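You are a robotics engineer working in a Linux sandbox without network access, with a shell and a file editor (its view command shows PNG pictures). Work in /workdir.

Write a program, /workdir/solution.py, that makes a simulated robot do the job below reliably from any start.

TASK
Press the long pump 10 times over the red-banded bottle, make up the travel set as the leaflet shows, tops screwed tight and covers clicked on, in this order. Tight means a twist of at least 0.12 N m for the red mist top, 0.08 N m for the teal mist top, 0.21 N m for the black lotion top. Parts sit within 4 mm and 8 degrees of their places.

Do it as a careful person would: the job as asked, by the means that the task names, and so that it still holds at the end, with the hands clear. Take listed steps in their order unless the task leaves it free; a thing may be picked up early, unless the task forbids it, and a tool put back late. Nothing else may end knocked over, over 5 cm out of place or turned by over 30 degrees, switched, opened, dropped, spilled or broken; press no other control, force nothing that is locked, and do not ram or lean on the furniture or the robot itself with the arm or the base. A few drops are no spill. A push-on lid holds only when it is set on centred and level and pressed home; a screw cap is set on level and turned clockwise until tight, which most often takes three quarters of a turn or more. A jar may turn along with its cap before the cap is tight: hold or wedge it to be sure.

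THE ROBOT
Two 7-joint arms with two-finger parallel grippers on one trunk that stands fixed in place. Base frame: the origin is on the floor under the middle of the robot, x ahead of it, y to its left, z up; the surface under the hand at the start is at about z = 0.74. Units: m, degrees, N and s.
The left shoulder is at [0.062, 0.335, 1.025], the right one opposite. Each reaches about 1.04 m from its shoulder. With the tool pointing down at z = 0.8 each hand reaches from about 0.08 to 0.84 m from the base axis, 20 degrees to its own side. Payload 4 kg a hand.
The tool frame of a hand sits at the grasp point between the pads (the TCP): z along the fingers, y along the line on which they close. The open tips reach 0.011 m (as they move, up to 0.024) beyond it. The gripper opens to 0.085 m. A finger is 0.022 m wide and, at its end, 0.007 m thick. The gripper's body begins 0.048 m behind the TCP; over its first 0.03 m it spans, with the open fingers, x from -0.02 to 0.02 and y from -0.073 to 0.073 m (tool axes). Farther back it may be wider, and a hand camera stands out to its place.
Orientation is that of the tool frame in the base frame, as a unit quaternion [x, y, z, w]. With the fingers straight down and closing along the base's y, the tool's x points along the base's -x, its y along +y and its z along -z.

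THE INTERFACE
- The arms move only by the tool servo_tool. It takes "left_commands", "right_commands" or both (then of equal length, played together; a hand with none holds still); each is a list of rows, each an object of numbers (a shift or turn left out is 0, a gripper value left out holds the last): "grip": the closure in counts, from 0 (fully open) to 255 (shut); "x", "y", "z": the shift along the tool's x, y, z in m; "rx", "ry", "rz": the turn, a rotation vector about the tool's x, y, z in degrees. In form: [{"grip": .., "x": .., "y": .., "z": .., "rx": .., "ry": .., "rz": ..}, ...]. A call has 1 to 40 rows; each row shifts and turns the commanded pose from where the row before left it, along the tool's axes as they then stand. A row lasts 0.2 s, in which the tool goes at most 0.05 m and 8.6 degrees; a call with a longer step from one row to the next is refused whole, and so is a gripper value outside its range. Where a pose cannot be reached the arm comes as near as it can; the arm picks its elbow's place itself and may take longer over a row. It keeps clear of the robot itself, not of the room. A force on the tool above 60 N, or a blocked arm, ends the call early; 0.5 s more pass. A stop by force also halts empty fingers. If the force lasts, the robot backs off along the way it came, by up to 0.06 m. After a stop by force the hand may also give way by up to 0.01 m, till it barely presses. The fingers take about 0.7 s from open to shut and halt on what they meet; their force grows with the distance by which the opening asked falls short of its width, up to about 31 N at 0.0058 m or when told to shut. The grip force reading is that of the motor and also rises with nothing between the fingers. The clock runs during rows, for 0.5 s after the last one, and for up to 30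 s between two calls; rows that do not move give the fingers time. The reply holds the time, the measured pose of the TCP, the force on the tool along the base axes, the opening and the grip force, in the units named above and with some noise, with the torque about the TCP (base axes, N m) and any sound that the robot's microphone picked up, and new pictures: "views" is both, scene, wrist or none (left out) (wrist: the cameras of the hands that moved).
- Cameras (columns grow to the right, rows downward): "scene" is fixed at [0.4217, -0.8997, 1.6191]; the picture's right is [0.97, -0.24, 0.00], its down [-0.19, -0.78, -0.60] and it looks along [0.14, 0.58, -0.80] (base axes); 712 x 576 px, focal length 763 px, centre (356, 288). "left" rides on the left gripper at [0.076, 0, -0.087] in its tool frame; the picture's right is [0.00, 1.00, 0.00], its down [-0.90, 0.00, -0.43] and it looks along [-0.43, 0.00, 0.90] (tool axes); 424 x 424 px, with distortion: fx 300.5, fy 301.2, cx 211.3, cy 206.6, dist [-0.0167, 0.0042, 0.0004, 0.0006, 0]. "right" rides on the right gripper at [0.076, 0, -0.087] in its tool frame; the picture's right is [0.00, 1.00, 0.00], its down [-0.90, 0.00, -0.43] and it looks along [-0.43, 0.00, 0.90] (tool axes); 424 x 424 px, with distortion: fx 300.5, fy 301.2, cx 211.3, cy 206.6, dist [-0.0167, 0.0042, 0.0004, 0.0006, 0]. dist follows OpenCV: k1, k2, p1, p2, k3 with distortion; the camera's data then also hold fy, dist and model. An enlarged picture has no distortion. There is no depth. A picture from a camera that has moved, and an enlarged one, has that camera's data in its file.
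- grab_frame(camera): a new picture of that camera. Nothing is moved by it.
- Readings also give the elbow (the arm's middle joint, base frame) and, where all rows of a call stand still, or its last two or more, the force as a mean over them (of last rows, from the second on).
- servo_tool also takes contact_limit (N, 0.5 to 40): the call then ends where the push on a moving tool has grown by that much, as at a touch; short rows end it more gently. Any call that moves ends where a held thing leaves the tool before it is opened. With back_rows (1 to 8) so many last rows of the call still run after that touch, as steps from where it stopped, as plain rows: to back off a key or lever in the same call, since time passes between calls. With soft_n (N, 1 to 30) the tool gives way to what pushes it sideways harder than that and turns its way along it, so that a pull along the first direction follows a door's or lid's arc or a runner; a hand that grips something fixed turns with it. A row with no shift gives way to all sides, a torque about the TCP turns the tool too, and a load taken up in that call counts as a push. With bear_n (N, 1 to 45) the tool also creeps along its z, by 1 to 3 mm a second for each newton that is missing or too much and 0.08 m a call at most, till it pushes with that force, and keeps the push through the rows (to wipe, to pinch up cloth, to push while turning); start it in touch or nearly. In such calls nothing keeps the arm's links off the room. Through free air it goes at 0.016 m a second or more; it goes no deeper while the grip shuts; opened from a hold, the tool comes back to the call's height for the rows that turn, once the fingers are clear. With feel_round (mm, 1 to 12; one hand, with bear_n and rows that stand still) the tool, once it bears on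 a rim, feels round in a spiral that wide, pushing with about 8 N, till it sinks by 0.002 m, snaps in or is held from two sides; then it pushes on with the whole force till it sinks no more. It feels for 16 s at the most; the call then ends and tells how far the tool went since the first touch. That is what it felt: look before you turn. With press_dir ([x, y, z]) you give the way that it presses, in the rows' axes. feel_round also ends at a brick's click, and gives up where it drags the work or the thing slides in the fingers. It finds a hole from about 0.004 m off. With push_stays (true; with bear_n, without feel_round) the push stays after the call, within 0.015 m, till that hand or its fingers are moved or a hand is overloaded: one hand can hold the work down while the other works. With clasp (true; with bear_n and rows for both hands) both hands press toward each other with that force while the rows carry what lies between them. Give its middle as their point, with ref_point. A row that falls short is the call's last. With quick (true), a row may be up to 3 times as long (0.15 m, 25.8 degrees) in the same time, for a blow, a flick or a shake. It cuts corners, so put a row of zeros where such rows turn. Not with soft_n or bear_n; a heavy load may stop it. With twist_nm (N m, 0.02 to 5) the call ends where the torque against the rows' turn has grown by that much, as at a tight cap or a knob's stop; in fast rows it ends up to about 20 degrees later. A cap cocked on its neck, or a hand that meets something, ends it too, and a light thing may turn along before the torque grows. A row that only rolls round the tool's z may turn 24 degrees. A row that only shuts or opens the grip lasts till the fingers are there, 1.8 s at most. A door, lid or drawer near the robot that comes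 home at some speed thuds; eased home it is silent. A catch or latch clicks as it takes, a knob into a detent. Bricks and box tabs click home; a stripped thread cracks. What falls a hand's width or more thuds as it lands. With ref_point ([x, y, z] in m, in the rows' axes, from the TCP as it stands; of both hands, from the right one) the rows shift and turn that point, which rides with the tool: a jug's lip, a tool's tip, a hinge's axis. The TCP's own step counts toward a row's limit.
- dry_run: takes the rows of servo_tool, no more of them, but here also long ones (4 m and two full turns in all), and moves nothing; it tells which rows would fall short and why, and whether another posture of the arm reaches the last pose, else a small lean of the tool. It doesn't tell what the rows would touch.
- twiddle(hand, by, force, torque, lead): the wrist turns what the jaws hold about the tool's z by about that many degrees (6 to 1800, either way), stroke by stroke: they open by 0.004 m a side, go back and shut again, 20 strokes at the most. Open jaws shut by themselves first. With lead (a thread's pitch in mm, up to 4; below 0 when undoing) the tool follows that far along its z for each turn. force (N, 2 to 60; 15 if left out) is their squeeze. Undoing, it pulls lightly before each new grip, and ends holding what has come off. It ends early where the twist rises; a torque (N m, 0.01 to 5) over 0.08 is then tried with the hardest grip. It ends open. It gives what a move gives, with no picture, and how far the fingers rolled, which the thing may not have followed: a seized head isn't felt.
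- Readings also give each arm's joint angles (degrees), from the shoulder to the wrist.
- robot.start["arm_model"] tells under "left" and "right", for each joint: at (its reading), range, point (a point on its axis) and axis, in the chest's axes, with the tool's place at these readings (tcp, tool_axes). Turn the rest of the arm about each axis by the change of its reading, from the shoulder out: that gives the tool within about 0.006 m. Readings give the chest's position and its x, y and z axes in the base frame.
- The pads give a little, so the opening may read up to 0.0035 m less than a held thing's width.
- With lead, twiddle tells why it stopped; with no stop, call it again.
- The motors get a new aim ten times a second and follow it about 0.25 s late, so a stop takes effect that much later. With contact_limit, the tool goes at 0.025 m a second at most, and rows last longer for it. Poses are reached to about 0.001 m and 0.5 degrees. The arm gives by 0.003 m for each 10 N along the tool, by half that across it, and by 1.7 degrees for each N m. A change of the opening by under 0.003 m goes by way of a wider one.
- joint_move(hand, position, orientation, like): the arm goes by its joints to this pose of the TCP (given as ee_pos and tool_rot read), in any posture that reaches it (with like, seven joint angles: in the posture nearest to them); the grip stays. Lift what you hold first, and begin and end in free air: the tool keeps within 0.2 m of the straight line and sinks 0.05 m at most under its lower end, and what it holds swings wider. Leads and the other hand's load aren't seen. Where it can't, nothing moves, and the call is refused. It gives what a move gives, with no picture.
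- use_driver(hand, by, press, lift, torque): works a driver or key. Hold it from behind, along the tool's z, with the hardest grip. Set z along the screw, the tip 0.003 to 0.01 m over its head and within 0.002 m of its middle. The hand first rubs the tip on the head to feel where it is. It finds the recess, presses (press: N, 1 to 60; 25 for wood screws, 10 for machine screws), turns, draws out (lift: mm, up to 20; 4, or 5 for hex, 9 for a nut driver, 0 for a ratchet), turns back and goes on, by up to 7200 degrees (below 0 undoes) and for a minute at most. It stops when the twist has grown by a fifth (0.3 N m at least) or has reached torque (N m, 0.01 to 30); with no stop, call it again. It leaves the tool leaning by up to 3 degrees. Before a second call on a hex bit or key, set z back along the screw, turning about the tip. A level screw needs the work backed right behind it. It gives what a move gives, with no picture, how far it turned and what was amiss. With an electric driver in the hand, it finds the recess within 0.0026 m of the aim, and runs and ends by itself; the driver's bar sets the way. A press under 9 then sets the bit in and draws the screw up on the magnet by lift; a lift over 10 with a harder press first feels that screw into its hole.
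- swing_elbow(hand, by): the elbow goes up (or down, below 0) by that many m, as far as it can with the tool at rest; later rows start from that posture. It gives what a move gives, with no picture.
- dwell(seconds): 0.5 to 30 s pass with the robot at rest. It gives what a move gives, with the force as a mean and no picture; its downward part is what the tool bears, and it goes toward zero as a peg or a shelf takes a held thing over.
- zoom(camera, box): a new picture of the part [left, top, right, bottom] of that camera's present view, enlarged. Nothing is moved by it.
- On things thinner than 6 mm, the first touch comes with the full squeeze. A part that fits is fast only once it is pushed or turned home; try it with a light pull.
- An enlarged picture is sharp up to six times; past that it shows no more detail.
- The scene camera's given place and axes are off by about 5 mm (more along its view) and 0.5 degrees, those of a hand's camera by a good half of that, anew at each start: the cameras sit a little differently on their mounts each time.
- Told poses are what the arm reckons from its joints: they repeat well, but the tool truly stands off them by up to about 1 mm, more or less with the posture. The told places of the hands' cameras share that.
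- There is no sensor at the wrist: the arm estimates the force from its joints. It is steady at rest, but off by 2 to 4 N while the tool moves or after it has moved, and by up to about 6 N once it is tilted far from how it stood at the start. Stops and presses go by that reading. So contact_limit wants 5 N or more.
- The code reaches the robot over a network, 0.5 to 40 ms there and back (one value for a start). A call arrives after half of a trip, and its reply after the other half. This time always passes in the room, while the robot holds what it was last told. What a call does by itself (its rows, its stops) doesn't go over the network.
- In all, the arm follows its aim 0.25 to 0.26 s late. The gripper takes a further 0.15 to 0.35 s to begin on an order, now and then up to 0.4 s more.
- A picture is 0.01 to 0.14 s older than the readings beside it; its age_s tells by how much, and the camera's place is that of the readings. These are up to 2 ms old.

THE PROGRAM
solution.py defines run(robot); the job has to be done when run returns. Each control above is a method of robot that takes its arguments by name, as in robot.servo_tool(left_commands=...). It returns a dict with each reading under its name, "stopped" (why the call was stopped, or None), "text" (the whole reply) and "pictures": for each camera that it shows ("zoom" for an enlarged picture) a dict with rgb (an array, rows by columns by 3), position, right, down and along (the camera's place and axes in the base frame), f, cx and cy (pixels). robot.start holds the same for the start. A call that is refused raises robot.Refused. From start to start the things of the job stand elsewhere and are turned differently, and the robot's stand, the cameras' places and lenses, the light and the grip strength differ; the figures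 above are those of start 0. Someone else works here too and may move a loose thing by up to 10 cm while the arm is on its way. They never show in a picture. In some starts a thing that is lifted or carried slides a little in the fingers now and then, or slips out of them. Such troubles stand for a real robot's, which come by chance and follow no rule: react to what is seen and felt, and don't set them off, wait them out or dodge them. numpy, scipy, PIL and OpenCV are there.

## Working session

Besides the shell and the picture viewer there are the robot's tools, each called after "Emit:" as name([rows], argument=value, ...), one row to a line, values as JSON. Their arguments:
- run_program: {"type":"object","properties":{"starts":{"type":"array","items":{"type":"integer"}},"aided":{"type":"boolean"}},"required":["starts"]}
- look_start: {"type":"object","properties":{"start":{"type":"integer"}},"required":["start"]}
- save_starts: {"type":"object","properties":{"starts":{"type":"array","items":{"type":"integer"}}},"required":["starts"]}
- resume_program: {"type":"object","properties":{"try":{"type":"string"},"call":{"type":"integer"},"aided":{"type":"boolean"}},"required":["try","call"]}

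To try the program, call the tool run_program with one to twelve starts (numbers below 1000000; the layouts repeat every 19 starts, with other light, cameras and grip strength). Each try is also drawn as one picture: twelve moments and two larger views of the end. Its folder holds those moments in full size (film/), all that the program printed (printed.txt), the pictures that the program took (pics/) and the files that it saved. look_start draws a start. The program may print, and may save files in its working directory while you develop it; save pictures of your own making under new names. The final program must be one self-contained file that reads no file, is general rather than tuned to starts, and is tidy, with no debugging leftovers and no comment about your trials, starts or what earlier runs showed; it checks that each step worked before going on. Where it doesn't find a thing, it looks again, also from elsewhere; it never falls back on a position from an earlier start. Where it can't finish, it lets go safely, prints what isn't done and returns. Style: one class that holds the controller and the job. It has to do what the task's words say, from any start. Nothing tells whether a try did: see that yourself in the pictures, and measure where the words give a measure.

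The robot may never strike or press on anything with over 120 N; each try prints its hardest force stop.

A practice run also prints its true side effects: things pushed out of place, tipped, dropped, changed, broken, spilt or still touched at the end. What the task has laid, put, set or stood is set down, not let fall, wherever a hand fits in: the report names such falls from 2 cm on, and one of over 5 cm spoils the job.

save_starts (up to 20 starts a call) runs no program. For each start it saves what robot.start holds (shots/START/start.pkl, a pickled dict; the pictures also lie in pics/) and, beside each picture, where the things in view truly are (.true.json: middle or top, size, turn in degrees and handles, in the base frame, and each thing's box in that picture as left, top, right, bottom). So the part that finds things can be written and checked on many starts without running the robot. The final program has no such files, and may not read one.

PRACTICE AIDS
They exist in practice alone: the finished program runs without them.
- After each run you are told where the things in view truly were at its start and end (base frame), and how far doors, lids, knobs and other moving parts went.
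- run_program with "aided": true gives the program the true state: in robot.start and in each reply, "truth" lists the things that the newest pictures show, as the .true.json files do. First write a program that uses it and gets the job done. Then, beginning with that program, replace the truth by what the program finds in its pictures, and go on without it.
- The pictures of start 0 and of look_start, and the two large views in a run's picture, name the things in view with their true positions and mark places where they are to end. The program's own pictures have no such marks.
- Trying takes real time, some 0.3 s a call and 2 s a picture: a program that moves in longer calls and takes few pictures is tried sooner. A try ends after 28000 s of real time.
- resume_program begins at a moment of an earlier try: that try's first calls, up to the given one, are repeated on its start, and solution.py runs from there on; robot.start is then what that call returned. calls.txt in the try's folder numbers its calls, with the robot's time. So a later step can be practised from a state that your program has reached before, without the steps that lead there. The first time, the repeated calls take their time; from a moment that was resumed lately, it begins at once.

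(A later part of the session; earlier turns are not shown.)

Emit:
run_program(starts=[89,61,0,1,2,3,5,6,7], aided=true)

```text
start 89: the program ran to its end; ended at 995 s after 559 calls; force stops 0; side effects: none; picture: runs/035_start89/film.png
truly, at the start (base frame, m): long pump middle [0.633, -0.622, 0.94], slid to -0.0 (shut 0.0, open 0.02); red-banded bottle middle [0.555, -0.488, 0.785], turned -154.0 degrees; bamboo caddy middle [0.359, -0.437, 0.755], turned -48.0 degrees; teal-banded bottle middle [0.572, -0.313, 0.785], turned 136.0 degrees; black-banded bottle middle [0.629, -0.392, 0.785], turned 15.0 degrees; balm jar middle [0.622, -0.482, 0.762], turned 53.0 degrees; red mist top middle [0.644, -0.22, 0.794], turned -169.0 degrees; red cover middle [0.527, -0.243, 0.754], turned 11.0 degrees; teal mist top middle [0.654, -0.267, 0.794], turned -169.0 degrees; teal cover middle [0.534, -0.175, 0.754], turned 11.0 degrees; black lotion top middle [0.635, -0.173, 0.793], turned -169.0 degrees; red arcade button middle [0.52, -0.015, 0.754], turned 0.0 degrees; blue arcade button middle [0.52, -0.075, 0.754], turned 0.0 degrees; black lotion pump middle [0.63, -0.174, 0.851], slid to -0.0 (shut 0.0, open 0.006); red arcade button middle [0.58, -0.015, 0.754], turned 0.0 degrees; yellow arcade button middle [0.58, -0.075, 0.754], turned 0.0 degrees
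truly, at the end (base frame, m): long pump middle [0.634, -0.623, 0.94], slid to -0.0 (shut 0.0, open 0.02); bamboo caddy middle [0.388, -0.442, 0.755], turned 23.0 degrees; teal-banded bottle middle [0.364, -0.452, 0.791], turned 146.0 degrees; black-banded bottle middle [0.407, -0.433, 0.791], turned 15.0 degrees; balm jar middle [0.622, -0.482, 0.762], turned 53.0 degrees; red mist top middle [0.319, -0.47, 0.799], turned -27.0 degrees; red cover middle [0.527, -0.243, 0.754], turned 11.0 degrees; teal mist top middle [0.651, -0.271, 0.814], turned -158.0 degrees; teal cover middle [0.534, -0.175, 0.754], turned 11.0 degrees; black lotion top middle [0.635, -0.173, 0.793], turned -169.0 degrees; arcade stick case middle [0.605, 0.175, 0.787], turned -90.0 degrees; long-spouted pump top middle [0.647, -0.628, 0.829], turned -114.0 degrees; teal mist button middle [0.68, -0.234, 0.848], slid to -0.0 (shut 0.0, open 0.005); red arcade button middle [0.52, -0.015, 0.754], turned 0.0 degrees; black lotion pump middle [0.63, -0.174, 0.851], slid to -0.0 (shut 0.0, open 0.006); travel set leaflet middle [0.867, -0.3, 0.873], turned -79.0 degrees
truly, parts that move: long pump slides from 0 (shut) to 20 (open) mm: -0 at the start, -0 to 20 on the way, -0 at the end; black lotion pump slides from 0 (shut) to 6 (open) mm: -0 at the start, -0 to -0 on the way, -0 at the end; teal mist button slides from 0 (shut) to 5 (open) mm: -0 at the start, -0 to -0 on the way, -0 at the end; red mist button slides from 0 (shut) to 5 (open) mm: -0 at the start, -0 to -0 on the way, -0 at the end
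the teal top: the teal top slipped out of the fingers
the teal top: the teal top is not to be found
the teal top: the teal top is not to be found
the teal top: the teal top is not to be found
the teal top: the teal top is not to be found
the teal top: the teal top is not to be found
the teal top: the teal top is not to be found
the teal top: the teal top is not to be found
Not done: the teal top, the black top, taking the left hand away, turning the lotion spout, the red cover, the teal cover, the jar, checking the set

start 61: the program ran to its end; ended at 939 s after 662 calls; force stops 0; side effects: none; picture: runs/035_start61/film.png
truly, at the start (base frame, m): long pump middle [0.773, -0.634, 0.94], slid to -0.0 (shut 0.0, open 0.02); red-banded bottle middle [0.666, -0.559, 0.785], turned -178.0 degrees; bamboo caddy middle [0.58, -0.372, 0.755], turned -141.0 degrees; teal-banded bottle middle [0.588, -0.581, 0.785], turned 97.0 degrees; black-banded bottle middle [0.803, -0.462, 0.785], turned -35.0 degrees; balm jar middle [0.784, -0.334, 0.762], turned 177.0 degrees; red mist top middle [0.75, -0.187, 0.794], turned -176.0 degrees; red cover middle [0.63, -0.196, 0.754], turned 4.0 degrees; teal mist top middle [0.753, -0.235, 0.794], turned -176.0 degrees; teal cover middle [0.646, -0.129, 0.754], turned 4.0 degrees; black lotion top middle [0.747, -0.139, 0.793], turned -176.0 degrees
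truly, at the end (base frame, m): long pump middle [0.774, -0.635, 0.94], slid to -0.0 (shut 0.0, open 0.02); red-banded bottle middle [0.645, -0.339, 0.791], turned 176.0 degrees; bamboo caddy middle [0.585, -0.385, 0.755], turned -142.0 degrees; teal-banded bottle middle [0.605, -0.368, 0.791], turned 85.0 degrees; black-banded bottle middle [0.569, -0.399, 0.791], turned 128.0 degrees; balm jar middle [0.527, -0.432, 0.768], turned 178.0 degrees; red mist top middle [0.645, -0.339, 0.799], turned -14.0 degrees; red cover middle [0.645, -0.339, 0.853], turned 3.0 degrees; teal mist top middle [0.605, -0.368, 0.799], turned 13.0 degrees; teal cover middle [0.605, -0.368, 0.853], turned 43.0 degrees; black lotion top middle [0.569, -0.399, 0.798], turned -143.0 degrees; black lotion pump middle [0.564, -0.402, 0.857], slid to -0.0 (shut 0.0, open 0.006); teal mist button middle [0.605, -0.368, 0.857], slid to -0.0 (shut 0.0, open 0.005); red mist button middle [0.645, -0.339, 0.857], slid to -0.0 (shut 0.0, open 0.005); drying stand middle [0.75, -0.187, 0.78], turned -86.0 degrees; arcade stick case middle [0.705, 0.175, 0.787], turned -90.0 degrees
truly, parts that move: long pump slides from 0 (shut) to 20 (open) mm: -0 at the start, -0 to 20 on the way, -0 at the end; teal mist button slides from 0 (shut) to 5 (open) mm: -0 at the start, -0 to -0 on the way, -0 at the end; red mist button slides from 0 (shut) to 5 (open) mm: -0 at the start, -0 to -0 on the way, -0 at the end; black lotion pump slides from 0 (shut) to 6 (open) mm: -0 at the start, -0 to -0 on the way, -0 at the end
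the red top: the red top does not get tight
The travel set is made up.

start 0: the program ran to its end; ended at 521 s after 366 calls; force stops 0; side effects: none; picture: runs/035_start0/film.png
truly, at the start (base frame, m): long pump middle [0.697, -0.552, 0.94], slid to -0.0 (shut 0.0, open 0.02); red-banded bottle middle [0.561, -0.416, 0.785], turned 106.0 degrees; bamboo caddy middle [0.522, -0.209, 0.755], turned -113.0 degrees; teal-banded bottle middle [0.558, -0.612, 0.785], turned -61.0 degrees; black-banded bottle middle [0.49, -0.431, 0.785], turned 143.0 degrees; balm jar middle [0.697, -0.321, 0.762], turned -174.0 degrees; red mist top middle [0.75, -0.197, 0.794], turned 175.0 degrees; red cover middle [0.631, -0.186, 0.754], turned -5.0 degrees; teal mist top middle [0.746, -0.245, 0.794], turned 175.0 degrees; teal cover middle [0.657, -0.123, 0.754], turned -5.0 degrees; black lotion top middle [0.755, -0.149, 0.793], turned 175.0 degrees; long-spouted pump top middle [0.704, -0.565, 0.829], turned -152.0 degrees; round sanitiser bottle middle [0.704, -0.565, 0.819], turned -152.0 degrees
truly, at the end (base frame, m): long pump middle [0.697, -0.552, 0.94], slid to -0.0 (shut 0.0, open 0.02); red-banded bottle middle [0.561, -0.416, 0.785], turned 106.0 degrees; bamboo caddy middle [0.522, -0.209, 0.755], turned -113.0 degrees; teal-banded bottle middle [0.558, -0.612, 0.785], turned -61.0 degrees; black-banded bottle middle [0.49, -0.431, 0.785], turned 143.0 degrees; balm jar middle [0.681, -0.38, 0.762], turned 173.0 degrees; red mist top middle [0.75, -0.197, 0.794], turned 175.0 degrees; teal mist top middle [0.746, -0.245, 0.794], turned 175.0 degrees; teal cover middle [0.696, -0.213, 0.749], turned 175.0 degrees; black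 lotion top middle [0.755, -0.149, 0.793], turned 175.0 degrees; teal mist button middle [0.746, -0.245, 0.851], slid to -0.0 (shut 0.0, open 0.005); red mist button middle [0.75, -0.197, 0.851], slid to -0.0 (shut 0.0, open 0.005); black lotion pump middle [0.749, -0.149, 0.851], slid to -0.0 (shut 0.0, open 0.006); drying stand middle [0.75, -0.197, 0.78], turned -95.0 degrees; travel set leaflet middle [0.93, -0.289, 0.873], turned -86.0 degrees; long-spouted pump top middle [0.704, -0.565, 0.829], turned -152.0 degrees
truly, parts that move: long pump slides from 0 (shut) to 20 (open) mm: -0 at the start, -0 to -0 on the way, -0 at the end; teal mist button slides from 0 (shut) to 5 (open) mm: -0 at the start, -0 to -0 on the way, -0 at the end; red mist button slides from 0 (shut) to 5 (open) mm: -0 at the start, -0 to -0 on the way, -0 at the end; black lotion pump slides from 0 (shut) to 6 (open) mm: -0 at the start, -0 to -0 on the way, -0 at the end
recover teal cover: the fingers do not get at the teal cover
recover teal cover: the fingers do not get at the teal cover
recover teal cover: the fingers do not get at the teal cover
recover teal cover: the fingers do not get at the teal cover
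recover teal cover: the fingers do not get at the teal cover
recover teal cover: the fingers do not get at the teal cover
recover teal cover: the fingers do not get at the teal cover
recover teal cover: the fingers do not get at the teal cover
done

start 1: the program ran to its end; ended at 379 s after 236 calls; force stops 0; side effects: none; picture: runs/035_start1/film.png
truly, at the start (base frame, m): long pump middle [0.685, -0.608, 0.94], slid to -0.0 (shut 0.0, open 0.02); red-banded bottle middle [0.459, -0.363, 0.785], turned -103.0 degrees; bamboo caddy middle [0.65, -0.434, 0.755], turned 153.0 degrees; teal-banded bottle middle [0.409, -0.696, 0.785], turned 130.0 degrees; black-banded bottle middle [0.512, -0.671, 0.785], turned -158.0 degrees; balm jar middle [0.719, -0.11, 0.762], turned -166.0 degrees; red mist top middle [0.662, -0.257, 0.794], turned 174.0 degrees; red cover middle [0.543, -0.244, 0.754], turned -6.0 degrees; teal mist top middle [0.657, -0.304, 0.794], turned 174.0 degrees; teal cover middle [0.569, -0.181, 0.754], turned -6.0 degrees; black lotion top middle [0.667, -0.209, 0.793], turned 174.0 degrees; teal mist button middle [0.657, -0.304, 0.851], slid to -0.0 (shut 0.0, open 0.005); blue arcade button middle [0.52, -0.075, 0.754], turned 0.0 degrees; red arcade button middle [0.52, -0.015, 0.754], turned 0.0 degrees; red mist button middle [0.662, -0.257, 0.851], slid to -0.0 (shut 0.0, open 0.005); long-spouted pump top middle [0.692, -0.62, 0.829], turned -149.0 degrees
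truly, at the end (base frame, m): long pump middle [0.685, -0.608, 0.94], slid to -0.0 (shut 0.0, open 0.02); red-banded bottle middle [0.459, -0.363, 0.785], turned -103.0 degrees; bamboo caddy middle [0.65, -0.434, 0.755], turned 153.0 degrees; teal-banded bottle middle [0.409, -0.696, 0.785], turned 130.0 degrees; black-banded bottle middle [0.512, -0.671, 0.785], turned -158.0 degrees; balm jar middle [0.562, -0.31, 0.761], turned -164.0 degrees; red mist top middle [0.662, -0.257, 0.794], turned 174.0 degrees; red cover middle [0.42, -0.439, 0.754], turned -82.0 degrees; teal mist top middle [0.657, -0.304, 0.794], turned 174.0 degrees; teal cover middle [0.385, -0.546, 0.754], turned 79.0 degrees; black lotion top middle [0.667, -0.209, 0.793], turned 174.0 degrees; round sanitiser bottle middle [0.692, -0.62, 0.819], turned -149.0 degrees; long-spouted pump top middle [0.692, -0.62, 0.829], turned -149.0 degrees; teal mist button middle [0.657, -0.304, 0.851], slid to -0.0 (shut 0.0, open 0.005); drying stand middle [0.662, -0.257, 0.78], turned -96.0 degrees; red mist button middle [0.662, -0.257, 0.851], slid to -0.0 (shut 0.0, open 0.005)
truly, parts that move: long pump slides from 0 (shut) to 20 (open) mm: -0 at the start, -0 to -0 on the way, -0 at the end; teal mist button slides from 0 (shut) to 5 (open) mm: -0 at the start, -0 to -0 on the way, -0 at the end; red mist button slides from 0 (shut) to 5 (open) mm: -0 at the start, -0 to -0 on the way, -0 at the end; black lotion pump slides from 0 (shut) to 6 (open) mm: -0 at the start, -0 to -0 on the way, -0 at the end
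back teal cover: the teal cover slipped out of the fingers
done

start 2: the program ran to its end; ended at 414 s after 270 calls; force stops 0; side effects: set gel tipped; spilled 5 ml or g; picture: runs/035_start2/film.png
truly, at the start (base frame, m): long pump middle [0.684, -0.553, 0.94], slid to -0.0 (shut 0.0, open 0.02); red-banded bottle middle [0.51, -0.68, 0.785], turned -37.0 degrees; bamboo caddy middle [0.514, -0.453, 0.755], turned -71.0 degrees; teal-banded bottle middle [0.655, -0.399, 0.785], turned 55.0 degrees; black-banded bottle middle [0.509, -0.194, 0.785], turned 45.0 degrees; balm jar middle [0.732, -0.438, 0.762], turned 174.0 degrees; red mist top middle [0.679, -0.193, 0.794], turned 179.0 degrees; red cover middle [0.559, -0.19, 0.754], turned -1.0 degrees; teal mist top middle [0.678, -0.241, 0.794], turned 179.0 degrees; teal cover middle [0.581, -0.125, 0.754], turned -1.0 degrees; black lotion top middle [0.68, -0.145, 0.793], turned 179.0 degrees; black lotion pump middle [0.675, -0.145, 0.851], slid to -0.0 (shut 0.0, open 0.006); red mist button middle [0.679, -0.193, 0.851], slid to -0.0 (shut 0.0, open 0.005); red arcade button middle [0.52, -0.015, 0.754], turned 0.0 degrees; blue arcade button middle [0.52, -0.075, 0.754], turned 0.0 degrees; red arcade button middle [0.58, -0.015, 0.754], turned 0.0 degrees
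truly, at the end (base frame, m): long pump middle [0.528, -0.382, 0.781], slid to -0.0 (shut 0.0, open 0.02); red-banded bottle middle [0.51, -0.68, 0.785], turned -37.0 degrees; bamboo caddy middle [0.511, -0.453, 0.755], turned -72.0 degrees; teal-banded bottle middle [0.655, -0.399, 0.785], turned 55.0 degrees; black-banded bottle middle [0.509, -0.194, 0.785], turned 45.0 degrees; balm jar middle [0.72, -0.681, 0.762], turned -179.0 degrees; red mist top middle [0.679, -0.193, 0.794], turned 179.0 degrees; red cover middle [0.419, -0.199, 0.754], turned -68.0 degrees; teal mist top middle [0.678, -0.241, 0.794], turned 179.0 degrees; teal cover middle [0.321, -0.659, 0.754], turned 50.0 degrees; black lotion top middle [0.68, -0.145, 0.793], turned 179.0 degrees; long-spouted pump top middle [0.603, -0.465, 0.779], turned -143.0 degrees; round sanitiser bottle middle [0.611, -0.472, 0.779], turned -143.0 degrees
truly, parts that move: long pump slides from 0 (shut) to 20 (open) mm: -0 at the start, -0 to 4.4 on the way, -0 at the end; black lotion pump slides from 0 (shut) to 6 (open) mm: -0 at the start, -0 to -0 on the way, -0 at the end; red mist button slides from 0 (shut) to 5 (open) mm: -0 at the start, -0 to -0 on the way, -0 at the end; teal mist button slides from 0 (shut) to 5 (open) mm: -0 at the start, -0 to -0 on the way, -0 at the end
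recover jar: the fingers met something on their way to the jar
done

start 3: the program ran to its end; ended at 313 s after 212 calls; force stops 0; side effects: none; picture: runs/035_start3/film.png
truly, at the start (base frame, m): long pump middle [0.791, -0.545, 0.94], slid to -0.0 (shut 0.0, open 0.02); red-banded bottle middle [0.478, -0.535, 0.785], turned -136.0 degrees; bamboo caddy middle [0.612, -0.342, 0.755], turned -97.0 degrees; teal-banded bottle middle [0.464, -0.384, 0.785], turned 33.0 degrees; black-banded bottle middle [0.66, -0.548, 0.785], turned 119.0 degrees; balm jar middle [0.574, -0.562, 0.762], turned -30.0 degrees; red mist top middle [0.724, -0.175, 0.794], turned 179.0 degrees; red cover middle [0.604, -0.172, 0.754], turned -1.0 degrees; teal mist top middle [0.723, -0.223, 0.794], turned 179.0 degrees; teal cover middle [0.626, -0.108, 0.754], turned -1.0 degrees; black lotion top middle [0.725, -0.127, 0.793], turned 179.0 degrees; black lotion pump middle [0.72, -0.127, 0.851], slid to -0.0 (shut 0.0, open 0.006); blue arcade button middle [0.57, -0.025, 0.754], turned 0.0 degrees; red arcade button middle [0.57, 0.035, 0.754], turned 0.0 degrees; red mist button middle [0.724, -0.175, 0.851], slid to -0.0 (shut 0.0, open 0.005); yellow arcade button middle [0.63, -0.025, 0.754], turned 0.0 degrees
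truly, at the end (base frame, m): long pump middle [0.791, -0.545, 0.94], slid to -0.0 (shut 0.0, open 0.02); red-banded bottle middle [0.478, -0.535, 0.785], turned -136.0 degrees; bamboo caddy middle [0.612, -0.342, 0.755], turned -97.0 degrees; teal-banded bottle middle [0.464, -0.384, 0.785], turned 33.0 degrees; black-banded bottle middle [0.66, -0.548, 0.785], turned 119.0 degrees; balm jar middle [0.52, -0.641, 0.762], turned -10.0 degrees; red mist top middle [0.724, -0.175, 0.794], turned 179.0 degrees; red cover middle [0.5, -0.302, 0.754], turned 22.0 degrees; teal mist top middle [0.723, -0.223, 0.794], turned 179.0 degrees; teal cover middle [0.521, -0.221, 0.754], turned -117.0 degrees; black lotion top middle [0.725, -0.127, 0.793], turned 179.0 degrees; teal mist button middle [0.723, -0.223, 0.851], slid to -0.0 (shut 0.0, open 0.005); red mist button middle [0.724, -0.175, 0.851], slid to -0.0 (shut 0.0, open 0.005); drying stand middle [0.724, -0.175, 0.78], turned -91.0 degrees; black lotion pump middle [0.72, -0.127, 0.851], slid to -0.0 (shut 0.0, open 0.006); blue arcade button middle [0.57, -0.025, 0.754], turned 0.0 degrees
truly, parts that move: long pump slides from 0 (shut) to 20 (open) mm: -0 at the start, -0 to -0 on the way, -0 at the end; black lotion pump slides from 0 (shut) to 6 (open) mm: -0 at the start, -0 to -0 on the way, -0 at the end; red mist button slides from 0 (shut) to 5 (open) mm: -0 at the start, -0 to -0 on the way, -0 at the end; teal mist button slides from 0 (shut) to 5 (open) mm: -0 at the start, -0 to -0 on the way, -0 at the end
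recover jar: the fingers missed the jar
recover jar: the jar has been moved
done

start 5: the program ran to its end; ended at 738 s after 478 calls; force stops 0; side effects: none; picture: runs/035_start5/film.png
truly, at the start (base frame, m): long pump middle [0.645, -0.552, 0.94], slid to -0.0 (shut 0.0, open 0.02); red-banded bottle middle [0.454, -0.372, 0.785], turned -16.0 degrees; bamboo caddy middle [0.613, -0.394, 0.755], turned -178.0 degrees; teal-banded bottle middle [0.378, -0.336, 0.785], turned 157.0 degrees; black-banded bottle middle [0.309, -0.534, 0.785], turned 4.0 degrees; balm jar middle [0.538, -0.568, 0.762], turned -5.0 degrees; red mist top middle [0.569, -0.24, 0.794], turned 172.0 degrees; red cover middle [0.45, -0.224, 0.754], turned -8.0 degrees; teal mist top middle [0.562, -0.287, 0.794], turned 172.0 degrees; teal cover middle [0.479, -0.162, 0.754], turned -8.0 degrees; black lotion top middle [0.575, -0.192, 0.793], turned 172.0 degrees; long-spouted pump top middle [0.645, -0.567, 0.829], turned -179.0 degrees; teal mist button middle [0.562, -0.287, 0.851], slid to -0.0 (shut 0.0, open 0.005); red mist button middle [0.569, -0.24, 0.851], slid to -0.0 (shut 0.0, open 0.005); round sanitiser bottle middle [0.645, -0.567, 0.819], turned -179.0 degrees; black lotion pump middle [0.57, -0.192, 0.851], slid to -0.0 (shut 0.0, open 0.006)
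truly, at the end (base frame, m): long pump middle [0.645, -0.552, 0.94], slid to -0.0 (shut 0.0, open 0.02); red-banded bottle middle [0.454, -0.372, 0.785], turned -16.0 degrees; bamboo caddy middle [0.613, -0.394, 0.755], turned -178.0 degrees; teal-banded bottle middle [0.378, -0.336, 0.785], turned 157.0 degrees; balm jar middle [0.352, -0.161, 0.762], turned 78.0 degrees; red mist top middle [0.569, -0.24, 0.794], turned 172.0 degrees; red cover middle [0.523, -0.349, 0.754], turned -26.0 degrees; teal mist top middle [0.564, -0.286, 0.794], turned 172.0 degrees; teal cover middle [0.52, -0.163, 0.754], turned -22.0 degrees; black lotion top middle [0.575, -0.194, 0.793], turned -179.0 degrees; long-spouted pump top middle [0.645, -0.567, 0.829], turned -179.0 degrees; teal mist button middle [0.564, -0.286, 0.851], slid to -0.0 (shut 0.0, open 0.005); round sanitiser bottle middle [0.645, -0.567, 0.819], turned -179.0 degrees; red mist button middle [0.569, -0.24, 0.851], slid to -0.0 (shut 0.0, open 0.005); black lotion pump middle [0.57, -0.194, 0.851], slid to -0.0 (shut 0.0, open 0.006); travel set leaflet middle [0.891, -0.275, 0.873], turned -94.0 degrees
truly, parts that move: long pump slides from 0 (shut) to 20 (open) mm: -0 at the start, -0 to -0 on the way, -0 at the end; teal mist button slides from 0 (shut) to 5 (open) mm: -0 at the start, -0 to -0 on the way, -0 at the end; red mist button slides from 0 (shut) to 5 (open) mm: -0 at the start, -0 to -0 on the way, -0 at the end; black lotion pump slides from 0 (shut) to 6 (open) mm: -0 at the start, -0 to -0 on the way, -0 at the end
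recover red cover: the right hand has no clear way
recover red cover: the right hand has no clear way
recover red cover: the right hand has no clear way
recover red cover: the right hand has no clear way
recover red cover: the right hand has no clear way
recover red cover: the right hand has no clear way
recover red cover: the right hand has no clear way
recover red cover: the right hand has no clear way
recover teal cover: the right hand has no clear way
recover teal cover: the teal cover is not to be found
recover teal cover: the teal cover is not to be found
recover teal cover: the teal cover is not to be found
recover teal cover: the teal cover is not to be found
recover teal cover: the teal cover is not to be found
recover teal cover: the teal cover is not to be found
recover teal cover: the teal cover is not to be found
done

start 6: the program ran to its end; ended at 1270 s after 855 calls; force stops 0; side effects: none; picture: runs/035_start6/film.png
truly, at the start (base frame, m): long pump middle [0.741, -0.533, 0.94], slid to -0.0 (shut 0.0, open 0.02); red-banded bottle middle [0.486, -0.503, 0.785], turned -96.0 degrees; bamboo caddy middle [0.487, -0.347, 0.755], turned 120.0 degrees; teal-banded bottle middle [0.672, -0.459, 0.785], turned 108.0 degrees; black-banded bottle middle [0.758, -0.406, 0.785], turned -21.0 degrees; balm jar middle [0.734, -0.693, 0.762], turned 160.0 degrees; red mist top middle [0.729, -0.251, 0.794], turned 168.0 degrees; red cover middle [0.612, -0.227, 0.754], turned -12.0 degrees; teal mist top middle [0.72, -0.298, 0.794], turned 168.0 degrees; teal cover middle [0.644, -0.168, 0.754], turned -12.0 degrees; black lotion top middle [0.739, -0.204, 0.793], turned 168.0 degrees; red arcade button middle [0.57,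 -0.015, 0.754], turned 0.0 degrees; blue arcade button middle [0.57, -0.075, 0.754], turned 0.0 degrees; red arcade button middle [0.63, -0.015, 0.754], turned 0.0 degrees; yellow arcade button middle [0.63, -0.075, 0.754], turned 0.0 degrees
truly, at the end (base frame, m): 
truly, parts that move: long pump slides from 0 (shut) to 20 (open) mm: -0 at the start, -0 to -0 on the way, -0 at the end; teal mist button slides from 0 (shut) to 5 (open) mm: -0 at the start, -0 to -0 on the way, -0 at the end; red mist button slides from 0 (shut) to 5 (open) mm: -0 at the start, -0 to -0 on the way, -0 at the end; black lotion pump slides from 0 (shut) to 6 (open) mm: -0 at the start, -0 to -0 on the way, -0 at the end
recover red cover: the red cover is not to be found
recover red cover: the red cover is not to be found
recover red cover: the red cover is not to be found
recover red cover: the red cover is not to be found
recover red cover: the red cover is not to be found
recover red cover: the red cover is not to be found
recover red cover: the red cover is not to be found
recover red cover: the red cover is not to be found
recover teal cover: the teal cover is not to be found
recover teal cover: the teal cover is not to be found
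recover teal cover: the teal cover is not to be found
recover teal cover: the teal cover is not to be found
recover teal cover: the teal cover is not to be found
recover teal cover: the teal cover is not to be found
recover teal cover: the teal cover is not to be found
recover teal cover: the teal cover is not to be found
done

start 7: the program ran to its end; ended at 559 s after 397 calls; force stops 0; side effects: none; picture: runs/035_start7/film.png
truly, at the start (base frame, m): long pump middle [0.732, -0.672, 0.94], slid to -0.0 (shut 0.0, open 0.02); red-banded bottle middle [0.471, -0.539, 0.785], turned 139.0 degrees; bamboo caddy middle [0.613, -0.447, 0.755], turned -89.0 degrees; teal-banded bottle middle [0.527, -0.559, 0.785], turned -79.0 degrees; black-banded bottle middle [0.609, -0.613, 0.785], turned -122.0 degrees; balm jar middle [0.721, -0.527, 0.762], turned -161.0 degrees; red mist top middle [0.722, -0.308, 0.794], turned 175.0 degrees; red cover middle [0.603, -0.297, 0.754], turned -5.0 degrees; teal mist top middle [0.718, -0.355, 0.794], turned 175.0 degrees; teal cover middle [0.629, -0.234, 0.754], turned -5.0 degrees; black lotion top middle [0.727, -0.26, 0.793], turned 175.0 degrees; red arcade button middle [0.57, -0.065, 0.754], turned 0.0 degrees; blue arcade button middle [0.57, -0.125, 0.754], turned 0.0 degrees; red arcade button middle [0.63, -0.065, 0.754], turned 0.0 degrees; yellow arcade button middle [0.63, -0.125, 0.754], turned 0.0 degrees
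truly, at the end (base frame, m): long pump middle [0.732, -0.672, 0.94], slid to -0.0 (shut 0.0, open 0.02); red-banded bottle middle [0.471, -0.539, 0.785], turned 139.0 degrees; bamboo caddy middle [0.614, -0.447, 0.755], turned -88.0 degrees; teal-banded bottle middle [0.527, -0.559, 0.785], turned -79.0 degrees; black-banded bottle middle [0.609, -0.613, 0.785], turned -122.0 degrees; balm jar middle [0.482, -0.44, 0.762], turned -178.0 degrees; red mist top middle [0.722, -0.308, 0.794], turned 175.0 degrees; red cover middle [0.52, -0.279, 0.754], turned -74.0 degrees; teal mist top middle [0.718, -0.355, 0.794], turned 175.0 degrees; teal cover middle [0.442, -0.439, 0.749], turned -40.0 degrees; black lotion top middle [0.727, -0.26, 0.793], turned 175.0 degrees; teal mist button middle [0.718, -0.355, 0.851], slid to -0.0 (shut 0.0, open 0.005); red mist button middle [0.722, -0.308, 0.851], slid to -0.0 (shut 0.0, open 0.005); long-spouted pump top middle [0.734, -0.686, 0.829], turned -169.0 degrees; black lotion pump middle [0.721, -0.259, 0.851], slid to -0.0 (shut 0.0, open 0.006); drying stand middle [0.722, -0.308, 0.78], turned -95.0 degrees
truly, parts that move: long pump slides from 0 (shut) to 20 (open) mm: -0 at the start, -0 to -0 on the way, -0 at the end; teal mist button slides from 0 (shut) to 5 (open) mm: -0 at the start, -0 to -0 on the way, -0 at the end; red mist button slides from 0 (shut) to 5 (open) mm: -0 at the start, -0 to -0 on the way, -0 at the end; black lotion pump slides from 0 (shut) to 6 (open) mm: -0 at the start, -0 to -0 on the way, -0 at the end
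recover teal cover: the fingers missed the teal cover
recover teal cover: the teal cover has been moved
recover teal cover: the fingers do not get at the teal cover
recover teal cover: the fingers do not get at the teal cover
recover teal cover: the fingers do not get at the teal cover
recover teal cover: the fingers do not get at the teal cover
recover teal cover: the fingers do not get at the teal cover
recover teal cover: the fingers do not get at the teal cover
done
```

```bash
cd /workdir && d=runs/035_start89; ls $d | head -30; grep -n "^==\|!!!\|IN HAND\| ~ " $d/log.txt | cut -c1-220 | head -80
```

```text
calls.txt
film
film.png
log.txt
pics
printed.txt
solution.py
state00.pkl
state01.pkl
state02.pkl
state03.pkl
state04.pkl
state05.pkl
state06.pkl
state07.pkl
state08.pkl
views.pkl
1:== 0 looking over the table  call 0 clock 0.0
38:== 1 filling the red bottle  call 24 clock 32.6
107:== 2 placing the caddy  call 90 clock 142.7
132:== 3 the red bottle  call 110 clock 165.6
156:== 4 the teal bottle  call 129 clock 193.8
181:== 5 the black bottle  call 149 clock 220.4
210:== 6 bringing the left hand in  call 173 clock 247.7
214:== 7 the red top  call 176 clock 261.3
276:      ~ red-banded bottle [0.319, -0.47, 0.792] -> [0.319, -0.472, 0.804] yaw -82.0 tilt 1
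281:      ~ red-banded bottle [0.318, -0.472, 0.804] -> [0.318, -0.47, 0.792] yaw -84.0 tilt 1
291:      ~ red-banded bottle [0.319, -0.47, 0.792] -> [0.319, -0.472, 0.804] yaw -84.0 tilt 2
294:      ~ IN HAND red mist top [-2.4  1.3  1.3] [0.318, -0.471, 0.811] yaw -28.0 tilt 2
297:      ~ red-banded bottle [0.318, -0.471, 0.803] -> [0.318, -0.47, 0.792] yaw -84.0 tilt 1
304:== 8 the teal top  call 245 clock 373.6
315:      ~ IN HAND teal mist top [ 7.4  0.5 65.4] [0.651, -0.271, 0.814] yaw -158.0 tilt 54
317:!!! the teal top: the teal top slipped out of the fingers
318:== 8 the teal top  call 255 clock 385.7
352:!!! the teal top: the teal top is not to be found
356:== 8 the teal top  call 299 clock 480.4
390:!!! the teal top: the teal top is not to be found
391:== 8 the teal top  call 341 clock 526.6
425:!!! the teal top: the teal top is not to be found
429:== 8 the teal top  call 385 clock 652.0
463:!!! the teal top: the teal top is not to be found
464:== 8 the teal top  call 427 clock 699.9
498:!!! the teal top: the teal top is not to be found
502:== 8 the teal top  call 471 clock 830.0
536:!!! the teal top: the teal top is not to be found
537:== 8 the teal top  call 513 clock 875.5
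571:!!! the teal top: the teal top is not to be found
574:!!! Not done: the teal top, the black top, taking the left hand away, turning the lotion spout, the red cover, the teal cover, the jar, checking the set
```

```bash
cd /workdir && for s in 0 1 2 3 5 6 7; do echo "--- $s"; grep "DROP\|RECOVERED\|ENDS\|BACK\|LAY\|Traceback" runs/035_start$s/log.txt | cut -c1-170; done
```

```text
--- 0
DROP jar far 0.02 jar err [-32.8  -3.4] tilt 0 z [0.74, 0.783]/0.8215 yaw 174.0/0 (age 0)
RECOVERED jar True jar err [-1.  -0.5] tilt 0 z [0.759, 0.802]/0.7595 yaw 173.0/0 (age 0)
BACK jar err [-0.7 -0.4] tilt 0 z [0.74, 0.783]/0.7405 yaw 173.0/0 (age 0)
DROP red cover far 0.11 red cover err [-52.8  71.6] tilt 90 z [0.736, 0.762]/0.8157 yaw 12.0/-20 (age 0)
    ENDS flipped False
    LAY DOWN cover -105.0 1
    ENDS flipped True
RECOVERED red cover True red cover err [ 0.5 -1.3] tilt 0 z [0.76, 0.789]/0.7604 yaw 128.0/40 (age 0)
BACK red cover err [ 0.7 -0.9] tilt 0 z [0.74, 0.768]/0.7405 yaw 129.0/40 (age 0)
DROP teal cover far 0.01 teal cover err [-68.2  69.4] tilt 90 z [0.736, 0.762]/0.8145 yaw 175.0/-20 (age 0)
    ENDS flipped True
    ENDS flipped False
    ENDS flipped False
    ENDS flipped True
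    ENDS flipped True
    ENDS flipped False
    ENDS flipped False
    ENDS flipped False
RECOVERED teal cover False teal cover err [ 0.1 13. ] tilt 90 z [0.736, 0.762]/0.7497 yaw 175.0/-95 (age 0)
--- 1
Traceback (most recent call last):
DROP red cover far 0.10 red cover err [37.  91.6] tilt 90 z [0.736, 0.762]/0.8157 yaw -148.0/0 (age 0)
    ENDS flipped False
RECOVERED red cover True red cover err [ 0.6 -0.8] tilt 1 z [0.761, 0.789]/0.7612 yaw -82.0/40 (age 0)
BACK red cover err [ 0.6 -1.2] tilt 0 z [0.74, 0.768]/0.7408 yaw -82.0/40 (age 0)
DROP teal cover far 0.02 teal cover err [78.9 35.8] tilt 90 z [0.74, 0.758]/0.8150 yaw -42.0/0 (age 0)
    ENDS flipped True
    LAY DOWN cover 95.0 1
    ENDS flipped False
RECOVERED teal cover True teal cover err [ 0.6 -0.7] tilt 0 z [0.76, 0.789]/0.7604 yaw 98.0/40 (age 0)
BACK teal cover err [-4.7  5.9] tilt 0 z [0.74, 0.768]/0.7408 yaw 79.0/40 (age 0)
--- 2
DROP jar far 0.05 jar err [-37.3   2.6] tilt 0 z [0.74, 0.783]/0.8135 yaw 170.0/0 (age 0)
RECOVERED jar True jar err [ 0.4 -0.7] tilt 0 z [0.759, 0.803]/0.7600 yaw 170.0/-0 (age 0)
BACK jar err [0.7 0.2] tilt 0 z [0.74, 0.783]/0.7406 yaw -179.0/10 (age 0)
DROP red cover far 0.06 red cover err [ 93.9 -86.8] tilt 90 z [0.737, 0.761]/0.8137 yaw 55.0/-0 (age 0)
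    ENDS flipped False
RECOVERED red cover True red cover err [ 1.7 -0.4] tilt 0 z [0.76, 0.789]/0.7606 yaw -68.0/80 (age 0)
BACK red cover err [ 1.2 -0.5] tilt 0 z [0.74, 0.768]/0.7406 yaw -68.0/80 (age 0)
DROP teal cover far 0.05 teal cover err [-80.  -71.4] tilt 90 z [0.737, 0.761]/0.8142 yaw 103.0/20 (age 0)
    ENDS flipped True
    LAY DOWN cover -110.0 1
    ENDS flipped True
RECOVERED teal cover True teal cover err [-0.2 -1.1] tilt 1 z [0.76, 0.789]/0.7605 yaw 50.0/20 (age 0)
BACK teal cover err [-0.7 -0.7] tilt 0 z [0.74, 0.768]/0.7406 yaw 50.0/20 (age 0)
--- 3
DROP jar far 0.04 jar err [-15.6  31.6] tilt 0 z [0.74, 0.783]/0.8230 yaw -10.0/20 (age 0)
RECOVERED jar True jar err [1.1 0.7] tilt 1 z [0.76, 0.804]/0.7606 yaw -10.0/20 (age 0)
BACK jar err [0.4 0.7] tilt 0 z [0.74, 0.783]/0.7406 yaw -10.0/20 (age 0)
DROP red cover far 0.12 red cover err [-47.5  61. ] tilt 0 z [0.74, 0.768]/0.8152 yaw 3.0/0 (age 0)
RECOVERED red cover True red cover err [0.8 0.8] tilt 0 z [0.761, 0.789]/0.7614 yaw 3.0/0 (age 0)
BACK red cover err [-0.   1.4] tilt 0 z [0.74, 0.768]/0.7406 yaw 22.0/20 (age 0)
DROP teal cover far 0.13 teal cover err [-45.3  24.5] tilt 90 z [0.736, 0.762]/0.8156 yaw -127.0/-0 (age 0)
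    ENDS flipped True
RECOVERED teal cover True teal cover err [-1.1  0.4] tilt 0 z [0.76, 0.789]/0.7603 yaw -117.0/100 (age 0)
BACK teal cover err [-0.6  0.5] tilt 0 z [0.74, 0.768]/0.7406 yaw -117.0/100 (age 0)
--- 5
DROP jar far 0.06 jar err [-33.1   3.7] tilt 90 z [0.733, 0.79]/0.8211 yaw -123.0/-0 (age 0)
    LAY DOWN jar -90.0 1
RECOVERED jar True jar err [0.4 0.4] tilt 1 z [0.76, 0.804]/0.7603 yaw 78.0/120 (age 0)
BACK jar err [8.  1.7] tilt 0 z [0.74, 0.783]/0.7398 yaw 78.0/120 (age 0)
DROP red cover far 0.07 red cover err [-23.8  59.5] tilt 0 z [0.74, 0.768]/0.8156 yaw -26.0/0 (age 0)
RECOVERED red cover False red cover err [-0.5 -0.6] tilt 0 z [0.74, 0.768]/0.7398 yaw -26.0/0 (age 0)
DROP teal cover far 0.05 teal cover err [ -77.5 -103.6] tilt 180 z [0.74, 0.768]/0.8074 yaw -22.0/20 (age 0)
RECOVERED teal cover False teal cover err [ -77.5 -103.6] tilt 180 z [0.74, 0.768]/0.7398 yaw -22.0/20 (age 0)
--- 6
DROP jar far 0.12 jar err [-27.4  26. ] tilt 0 z [0.74, 0.783]/0.8162 yaw 173.0/0 (age 0)
RECOVERED jar True jar err [-0.6 -0.5] tilt 0 z [0.759, 0.803]/0.7603 yaw 173.0/0 (age 0)
BACK jar err [-0.6 -1.1] tilt 0 z [0.74, 0.783]/0.7409 yaw 173.0/0 (age 0)
DROP red cover far 0.05 red cover err [-18.9  71.7] tilt 90 z [0.74, 0.758]/0.8148 yaw 10.0/-0 (age 0)
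    ENDS flipped False
RECOVERED red cover False red cover err [-0.8 -0.7] tilt 180 z [0.74, 0.768]/0.7409 yaw -60.0/20 (age 0)
DROP teal cover far 0.07 teal cover err [66.6 26.7] tilt 90 z [0.736, 0.762]/0.8154 yaw 13.0/-0 (age 0)
    ENDS flipped False
RECOVERED teal cover False teal cover err [-0.1  0.6] tilt 179 z [0.74, 0.769]/0.7409 yaw 40.0/100 (age 344)
--- 7
DROP jar far 0.14 jar err [-26.8  12.2] tilt 0 z [0.74, 0.783]/0.8212 yaw -177.0/0 (age 0)
RECOVERED jar True jar err [-1.7 -0.1] tilt 1 z [0.758, 0.802]/0.7595 yaw -177.0/0 (age 0)
BACK jar err [-1.5 -0.3] tilt 0 z [0.74, 0.783]/0.7407 yaw -178.0/-0 (age 0)
DROP red cover far 0.06 red cover err [   4.7 -120.9] tilt 90 z [0.737, 0.761]/0.8137 yaw 6.0/0 (age 0)
    ENDS flipped True
RECOVERED red cover True red cover err [ 0.4 -1. ] tilt 1 z [0.761, 0.79]/0.7615 yaw -75.0/100 (age 0)
BACK red cover err [-0. -1.] tilt 0 z [0.74, 0.768]/0.7407 yaw -74.0/100 (age 0)
DROP teal cover far 0.15 teal cover err [ 44.8 132.2] tilt 90 z [0.74, 0.758]/0.8154 yaw -28.0/20 (age 0)
    ENDS flipped False
    ENDS flipped True
    ENDS flipped False
    ENDS flipped True
    ENDS flipped True
    ENDS flipped True
RECOVERED teal cover False teal cover err [-10.  -11.3] tilt 90 z [0.74, 0.758]/0.7499 yaw -40.0/50 (age 0)
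```

```bash
cd /workdir && grep -n -A12 Traceback runs/035_start1/log.txt | cut -c1-200 | head -30; echo; grep -n "DROP jar" runs/035_start2/log.txt; awk '/DROP jar/{f=1} f{print; n++} n>45{exit}' runs/035_start2/log.txt | cut -c1-260
```

```text
47:Traceback (most recent call last):
48-  File "solution.py", line 1773, in run
49-    job.travel(np.vstack([P[:6],Q[:3],P[6:7]]))
50-    ~~~~~~~~~~^^^^^^^^^^^^^^^^^^^^^^^^^^^^^^^^^
51-  File "solution.py", line 559, in travel
52-    raise RuntimeError(f'the {hand} hand has no clear way')
53-RuntimeError: the right hand has no clear way
54-
55-  #35 74.6 r3  [ 0.718  -0.1131  0.8333] y220.1 p-10.0 F [0.6, -1.0, -2.7] Tz -0.06 g 0.0424 j [14, 57, -6, 55, 1, 59, 23]  
56-      ~ balm jar [0.719, -0.11, 0.781] -> [0.72, -0.111, 0.801] yaw -166.0 tilt 1
57-== drop red cover
58-  #37 78.7 r15  [ 0.5427 -0.243   0.8502] y299.8 p-0.1 F [0.9, 0.5, -0.3] Tz 0.06 g 0.042 j [-5, 39, -24, 93, 20, 52, 93]  
59-      ~ balm jar [0.72, -0.111, 0.801] -> [0.543, -0.245, 0.818] yaw -91.0 tilt 10

54:DROP jar far 0.05 jar err [-37.3   2.6] tilt 0 z [0.74, 0.783]/0.8135 yaw 170.0/0 (age 0)
DROP jar far 0.05 jar err [-37.3   2.6] tilt 0 z [0.74, 0.783]/0.8135 yaw 170.0/0 (age 0)
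  #41 87.0 r1  [ 0.6393 -0.4406  0.8531] y160.0 p-48.4 F [2.5, 0.5, 1.2] Tz -0.12 g 0.0 j [6, 39, 16, 123, -8, -28, -9]  
the jar slipped out of the fingers
== recover jar
  #43 91.9 r21  [ 0.6109 -0.4868  0.9477] y28.7 p20.1 F [0.3, 0.6, 0.1] Tz -0.21 g 0.0848 j [10, 44, 63, 86, -60, 74, -88]  
  #44 92.6 r1 views=wrist [ 0.611  -0.4867  0.9477] y28.8 p20.0 F [0.1, 0.4, -0.1] Tz -0.12 g 0.0848 j [10, 44, 63, 86, -60, 74, -88]  
  #46 94.7 r7  [ 0.6644 -0.4898  0.9565] y79.3 p9.9 F [-1.6, 2.5, 0.8] Tz -0.04 g 0.0848 j [-2, 55, 53, 50, -50, 95, -62]  
      ~ round sanitiser bottle [0.687, -0.566, 0.819] -> [0.692, -0.549, 0.819] yaw 148.0 tilt 0
  #47 95.4 r1 views=wrist [ 0.6645 -0.4899  0.9567] y79.3 p9.9 F [-1.1, 2.3, 0.5] Tz 0.03 g 0.0848 j [-2, 55, 53, 50, -50, 95, -62]  
  #49 98.0 r10  [ 0.6522 -0.4403  0.9592] y149.4 p-10.0 F [-0.2, 1.0, 0.2] Tz 0.09 g 0.0848 j [16, 43, 48, 72, -31, 68, 0]  
  #50 98.7 r1 views=wrist [ 0.6511 -0.4406  0.9595] y149.1 p-10.0 F [0.2, 1.7, -0.2] Tz 0.01 g 0.0848 j [16, 42, 48, 72, -31, 68, 0]  
    spot True fit 0.65 jar err [ 1.4 -1. ] tilt 0 z [0.74, 0.783]/0.7406 yaw 170.0/0 (age 0)
  #52 103.8 r19  [ 0.7107 -0.4555  0.8658] y300.0 p0.1 F [0.1, -0.3, 0.9] Tz 0.1 g 0.0588 j [-6, 58, 13, 46, -12, 77, 136]  
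      ~ round sanitiser bottle [0.692, -0.549, 0.819] -> [0.694, -0.545, 0.819] yaw 140.0 tilt 0
  #53 104.5 r1 views=wrist [ 0.7104 -0.4558  0.8655] y299.8 p0.1 F [0.2, 0.2, 0.6] Tz 0.03 g 0.0588 j [-6, 58, 13, 46, -12, 77, 136]  
    spot True fit 0.82 jar err [ 0.7 -1.9] tilt 0 z [0.74, 0.783]/0.7406 yaw 170.0/0 (age 0)
  #55 105.4 r1  [ 0.7117 -0.4566  0.8575] y300.3 p0.7 F [0.8, 1.5, 7.6] Tz 0.04 g 0.0588 j [-6, 58, 13, 47, -11, 75, 136]  
    TAKE jar None [  0.7097  -0.4569   0.7911 300.       0.    ]
  #56 107.0 r14 conta=7 [ 0.7157 -0.4566  0.8537] y300.5 p2.5 F [0.5, 0.9, 7.0] Tz -0.06 g 0.0588 j [-6, 58, 13, 49, -10, 72, 136] stopped in row 5 (right hand): the force on the tool changed by as much as was asked; the  
  #57 107.7 r1  [ 0.7119 -0.4568  0.8562] y300.5 p0.9 F [-0.2, 1.9, 6.6] Tz -0.11 g 0.0588 j [-6, 58, 13, 47, -11, 75, 136]  
!!! recover jar: the fingers met something on their way to the jar
  #59 112.8 r21  [ 0.6961 -0.4469  0.8612] y139.7 p-8.6 F [1.2, 0.4, 0.8] Tz -0.13 g 0.0588 j [12, 55, 47, 66, -38, 65, -9]  
      ~ round sanitiser bottle [0.694, -0.545, 0.819] -> [0.61, -0.472, 0.779] yaw -169.0 tilt 88
  #60 113.5 r1 views=wrist [ 0.6961 -0.4468  0.861 ] y139.9 p-8.7 F [1.1, 0.6, 1.0] Tz -0.14 g 0.0588 j [12, 55, 47, 66, -38, 65, -8]  
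    spot True fit 0.69 jar err [ 0.8 -0.8] tilt 0 z [0.74, 0.783]/0.7406 yaw 170.0/0 (age 0)
  #62 114.3 r1  [ 0.6992 -0.4478  0.8511] y139.8 p-9.8 F [0.6, 1.7, 0.0] Tz -0.03 g 0.0588 j [13, 56, 47, 67, -38, 63, -9]  
    TAKE jar None [  0.7078  -0.4542   0.7926 140.     -10.    ]
  #63 117.2 r12 conta=7 [ 0.709  -0.4531  0.7925] y139.9 p-9.9 F [1.6, 2.1, 2.4] Tz 0.19 g 0.0588 j [11, 61, 44, 68, -40, 57, -8]  
  #64 117.9 r1  [ 0.708  -0.4548  0.7926] y139.8 p-10.5 F [1.7, 2.2, 1.5] Tz -0.17 g 0.0588 j [11, 61, 44, 68, -40, 56, -8]  
  #65 118.7 r1  [ 0.708  -0.4548  0.7927] y139.9 p-10.5 F [1.7, 1.7, 1.1] Tz -0.19 g 0.0588 j [11, 61, 44, 68, -40, 56, -8]  
  #66 119.4 r1  [ 0.7076 -0.4535  0.7927] y139.9 p-10.5 F [1.8, 1.2, 0.8] Tz -0.13 g 0.0588 j [11, 61, 44, 68, -40, 56, -8]  
  #67 120.1 r1  [ 0.7076 -0.4535  0.7928] y139.9 p-10.5 F [1.6, 1.3, 0.9] Tz -0.12 g 0.0588 j [11, 61, 44, 68, -40, 56, -8]  
  #68 121.7 r1  [ 0.7077 -0.4542  0.793 ] y139.9 p-10.5 F [1.0, 0.9, 0.8] Tz -0.05 g 0.042 j [11, 61, 44, 68, -40, 56, -8]  
  #69 122.4 r1 views=wrist [ 0.7077 -0.4542  0.793 ] y139.9 p-10.5 F [1.0, 0.9, 0.8] Tz -0.05 g 0.042 j [11, 61, 44, 68, -40, 56, -8]  
  #70 123.3 r2  [ 0.7076 -0.4545  0.8124] y139.9 p-10.0 F [0.2, 1.1, -0.8] Tz -0.1 g 0.042 j [11, 59, 44, 67, -39, 58, -8]  
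RECOVERED jar True jar err [ 0.4 -0.7] tilt 0 z [0.759, 0.803]/0.7600 yaw 170.0/-0 (age 0)
  #72 129.0 r25  [ 0.7196 -0.6787  0.8321] y149.8 p-9.6 F [0.6, 1.2, 1.5] Tz -0.03 g 0.042 j [-18, 69, 41, 35, -40, 74, 10]  
  #73 129.7 r1  [ 0.718  -0.6788  0.8334] y150.4 p-10.0 F [1.0, 1.4, 0.8] Tz -0.1 g 0.042 j [-18, 68, 41, 37, -40, 74, 12]  
  #74 132.6 r12 conta=6 [ 0.7186 -0.6795  0.7931] y150.3 p-10.4 F [-0.2, 1.5, 6.5] Tz 0.02 g 0.042 j [-17, 70, 40, 40, -40, 68, 13]  
    lower left 0.0001 jar err [0.7 0.2] tilt 0 z [0.74, 0.783]/0.7407 yaw -179.0/10 (age 0)
  #75 134.2 r1  [ 0.7186 -0.6795  0.793 ] y150.3 p-10.4 F [0.7, 1.1, 1.2] Tz 0.02 g 0.0584 j [-17, 70, 40, 40, -40, 68, 13]  
  #76 135.5 r4  [ 0.7073 -0.6734  0.8577] y150.4 p-10.0 F [0.4, 0.2, -1.0] Tz -0.08 g 0.0584 j [-16, 64, 40, 41, -38, 73, 12]  
    released jar err [0.7 0.2] tilt 0 z [0.74, 0.783]/0.7406 yaw -179.0/10 (age 0)
  #77 136.2 r1 views=wrist [ 0.7073 -0.6737  0.8575] y150.4 p-10.0 F [0.5, 0.5, -0.8] Tz 0.03 g 0.0584 j [-17, 64, 40, 41, -38, 73, 12]  
BACK jar err [0.7 0.2] tilt 0 z [0.74, 0.783]/0.7406 yaw -179.0/10 (age 0)
== drop red cover
```

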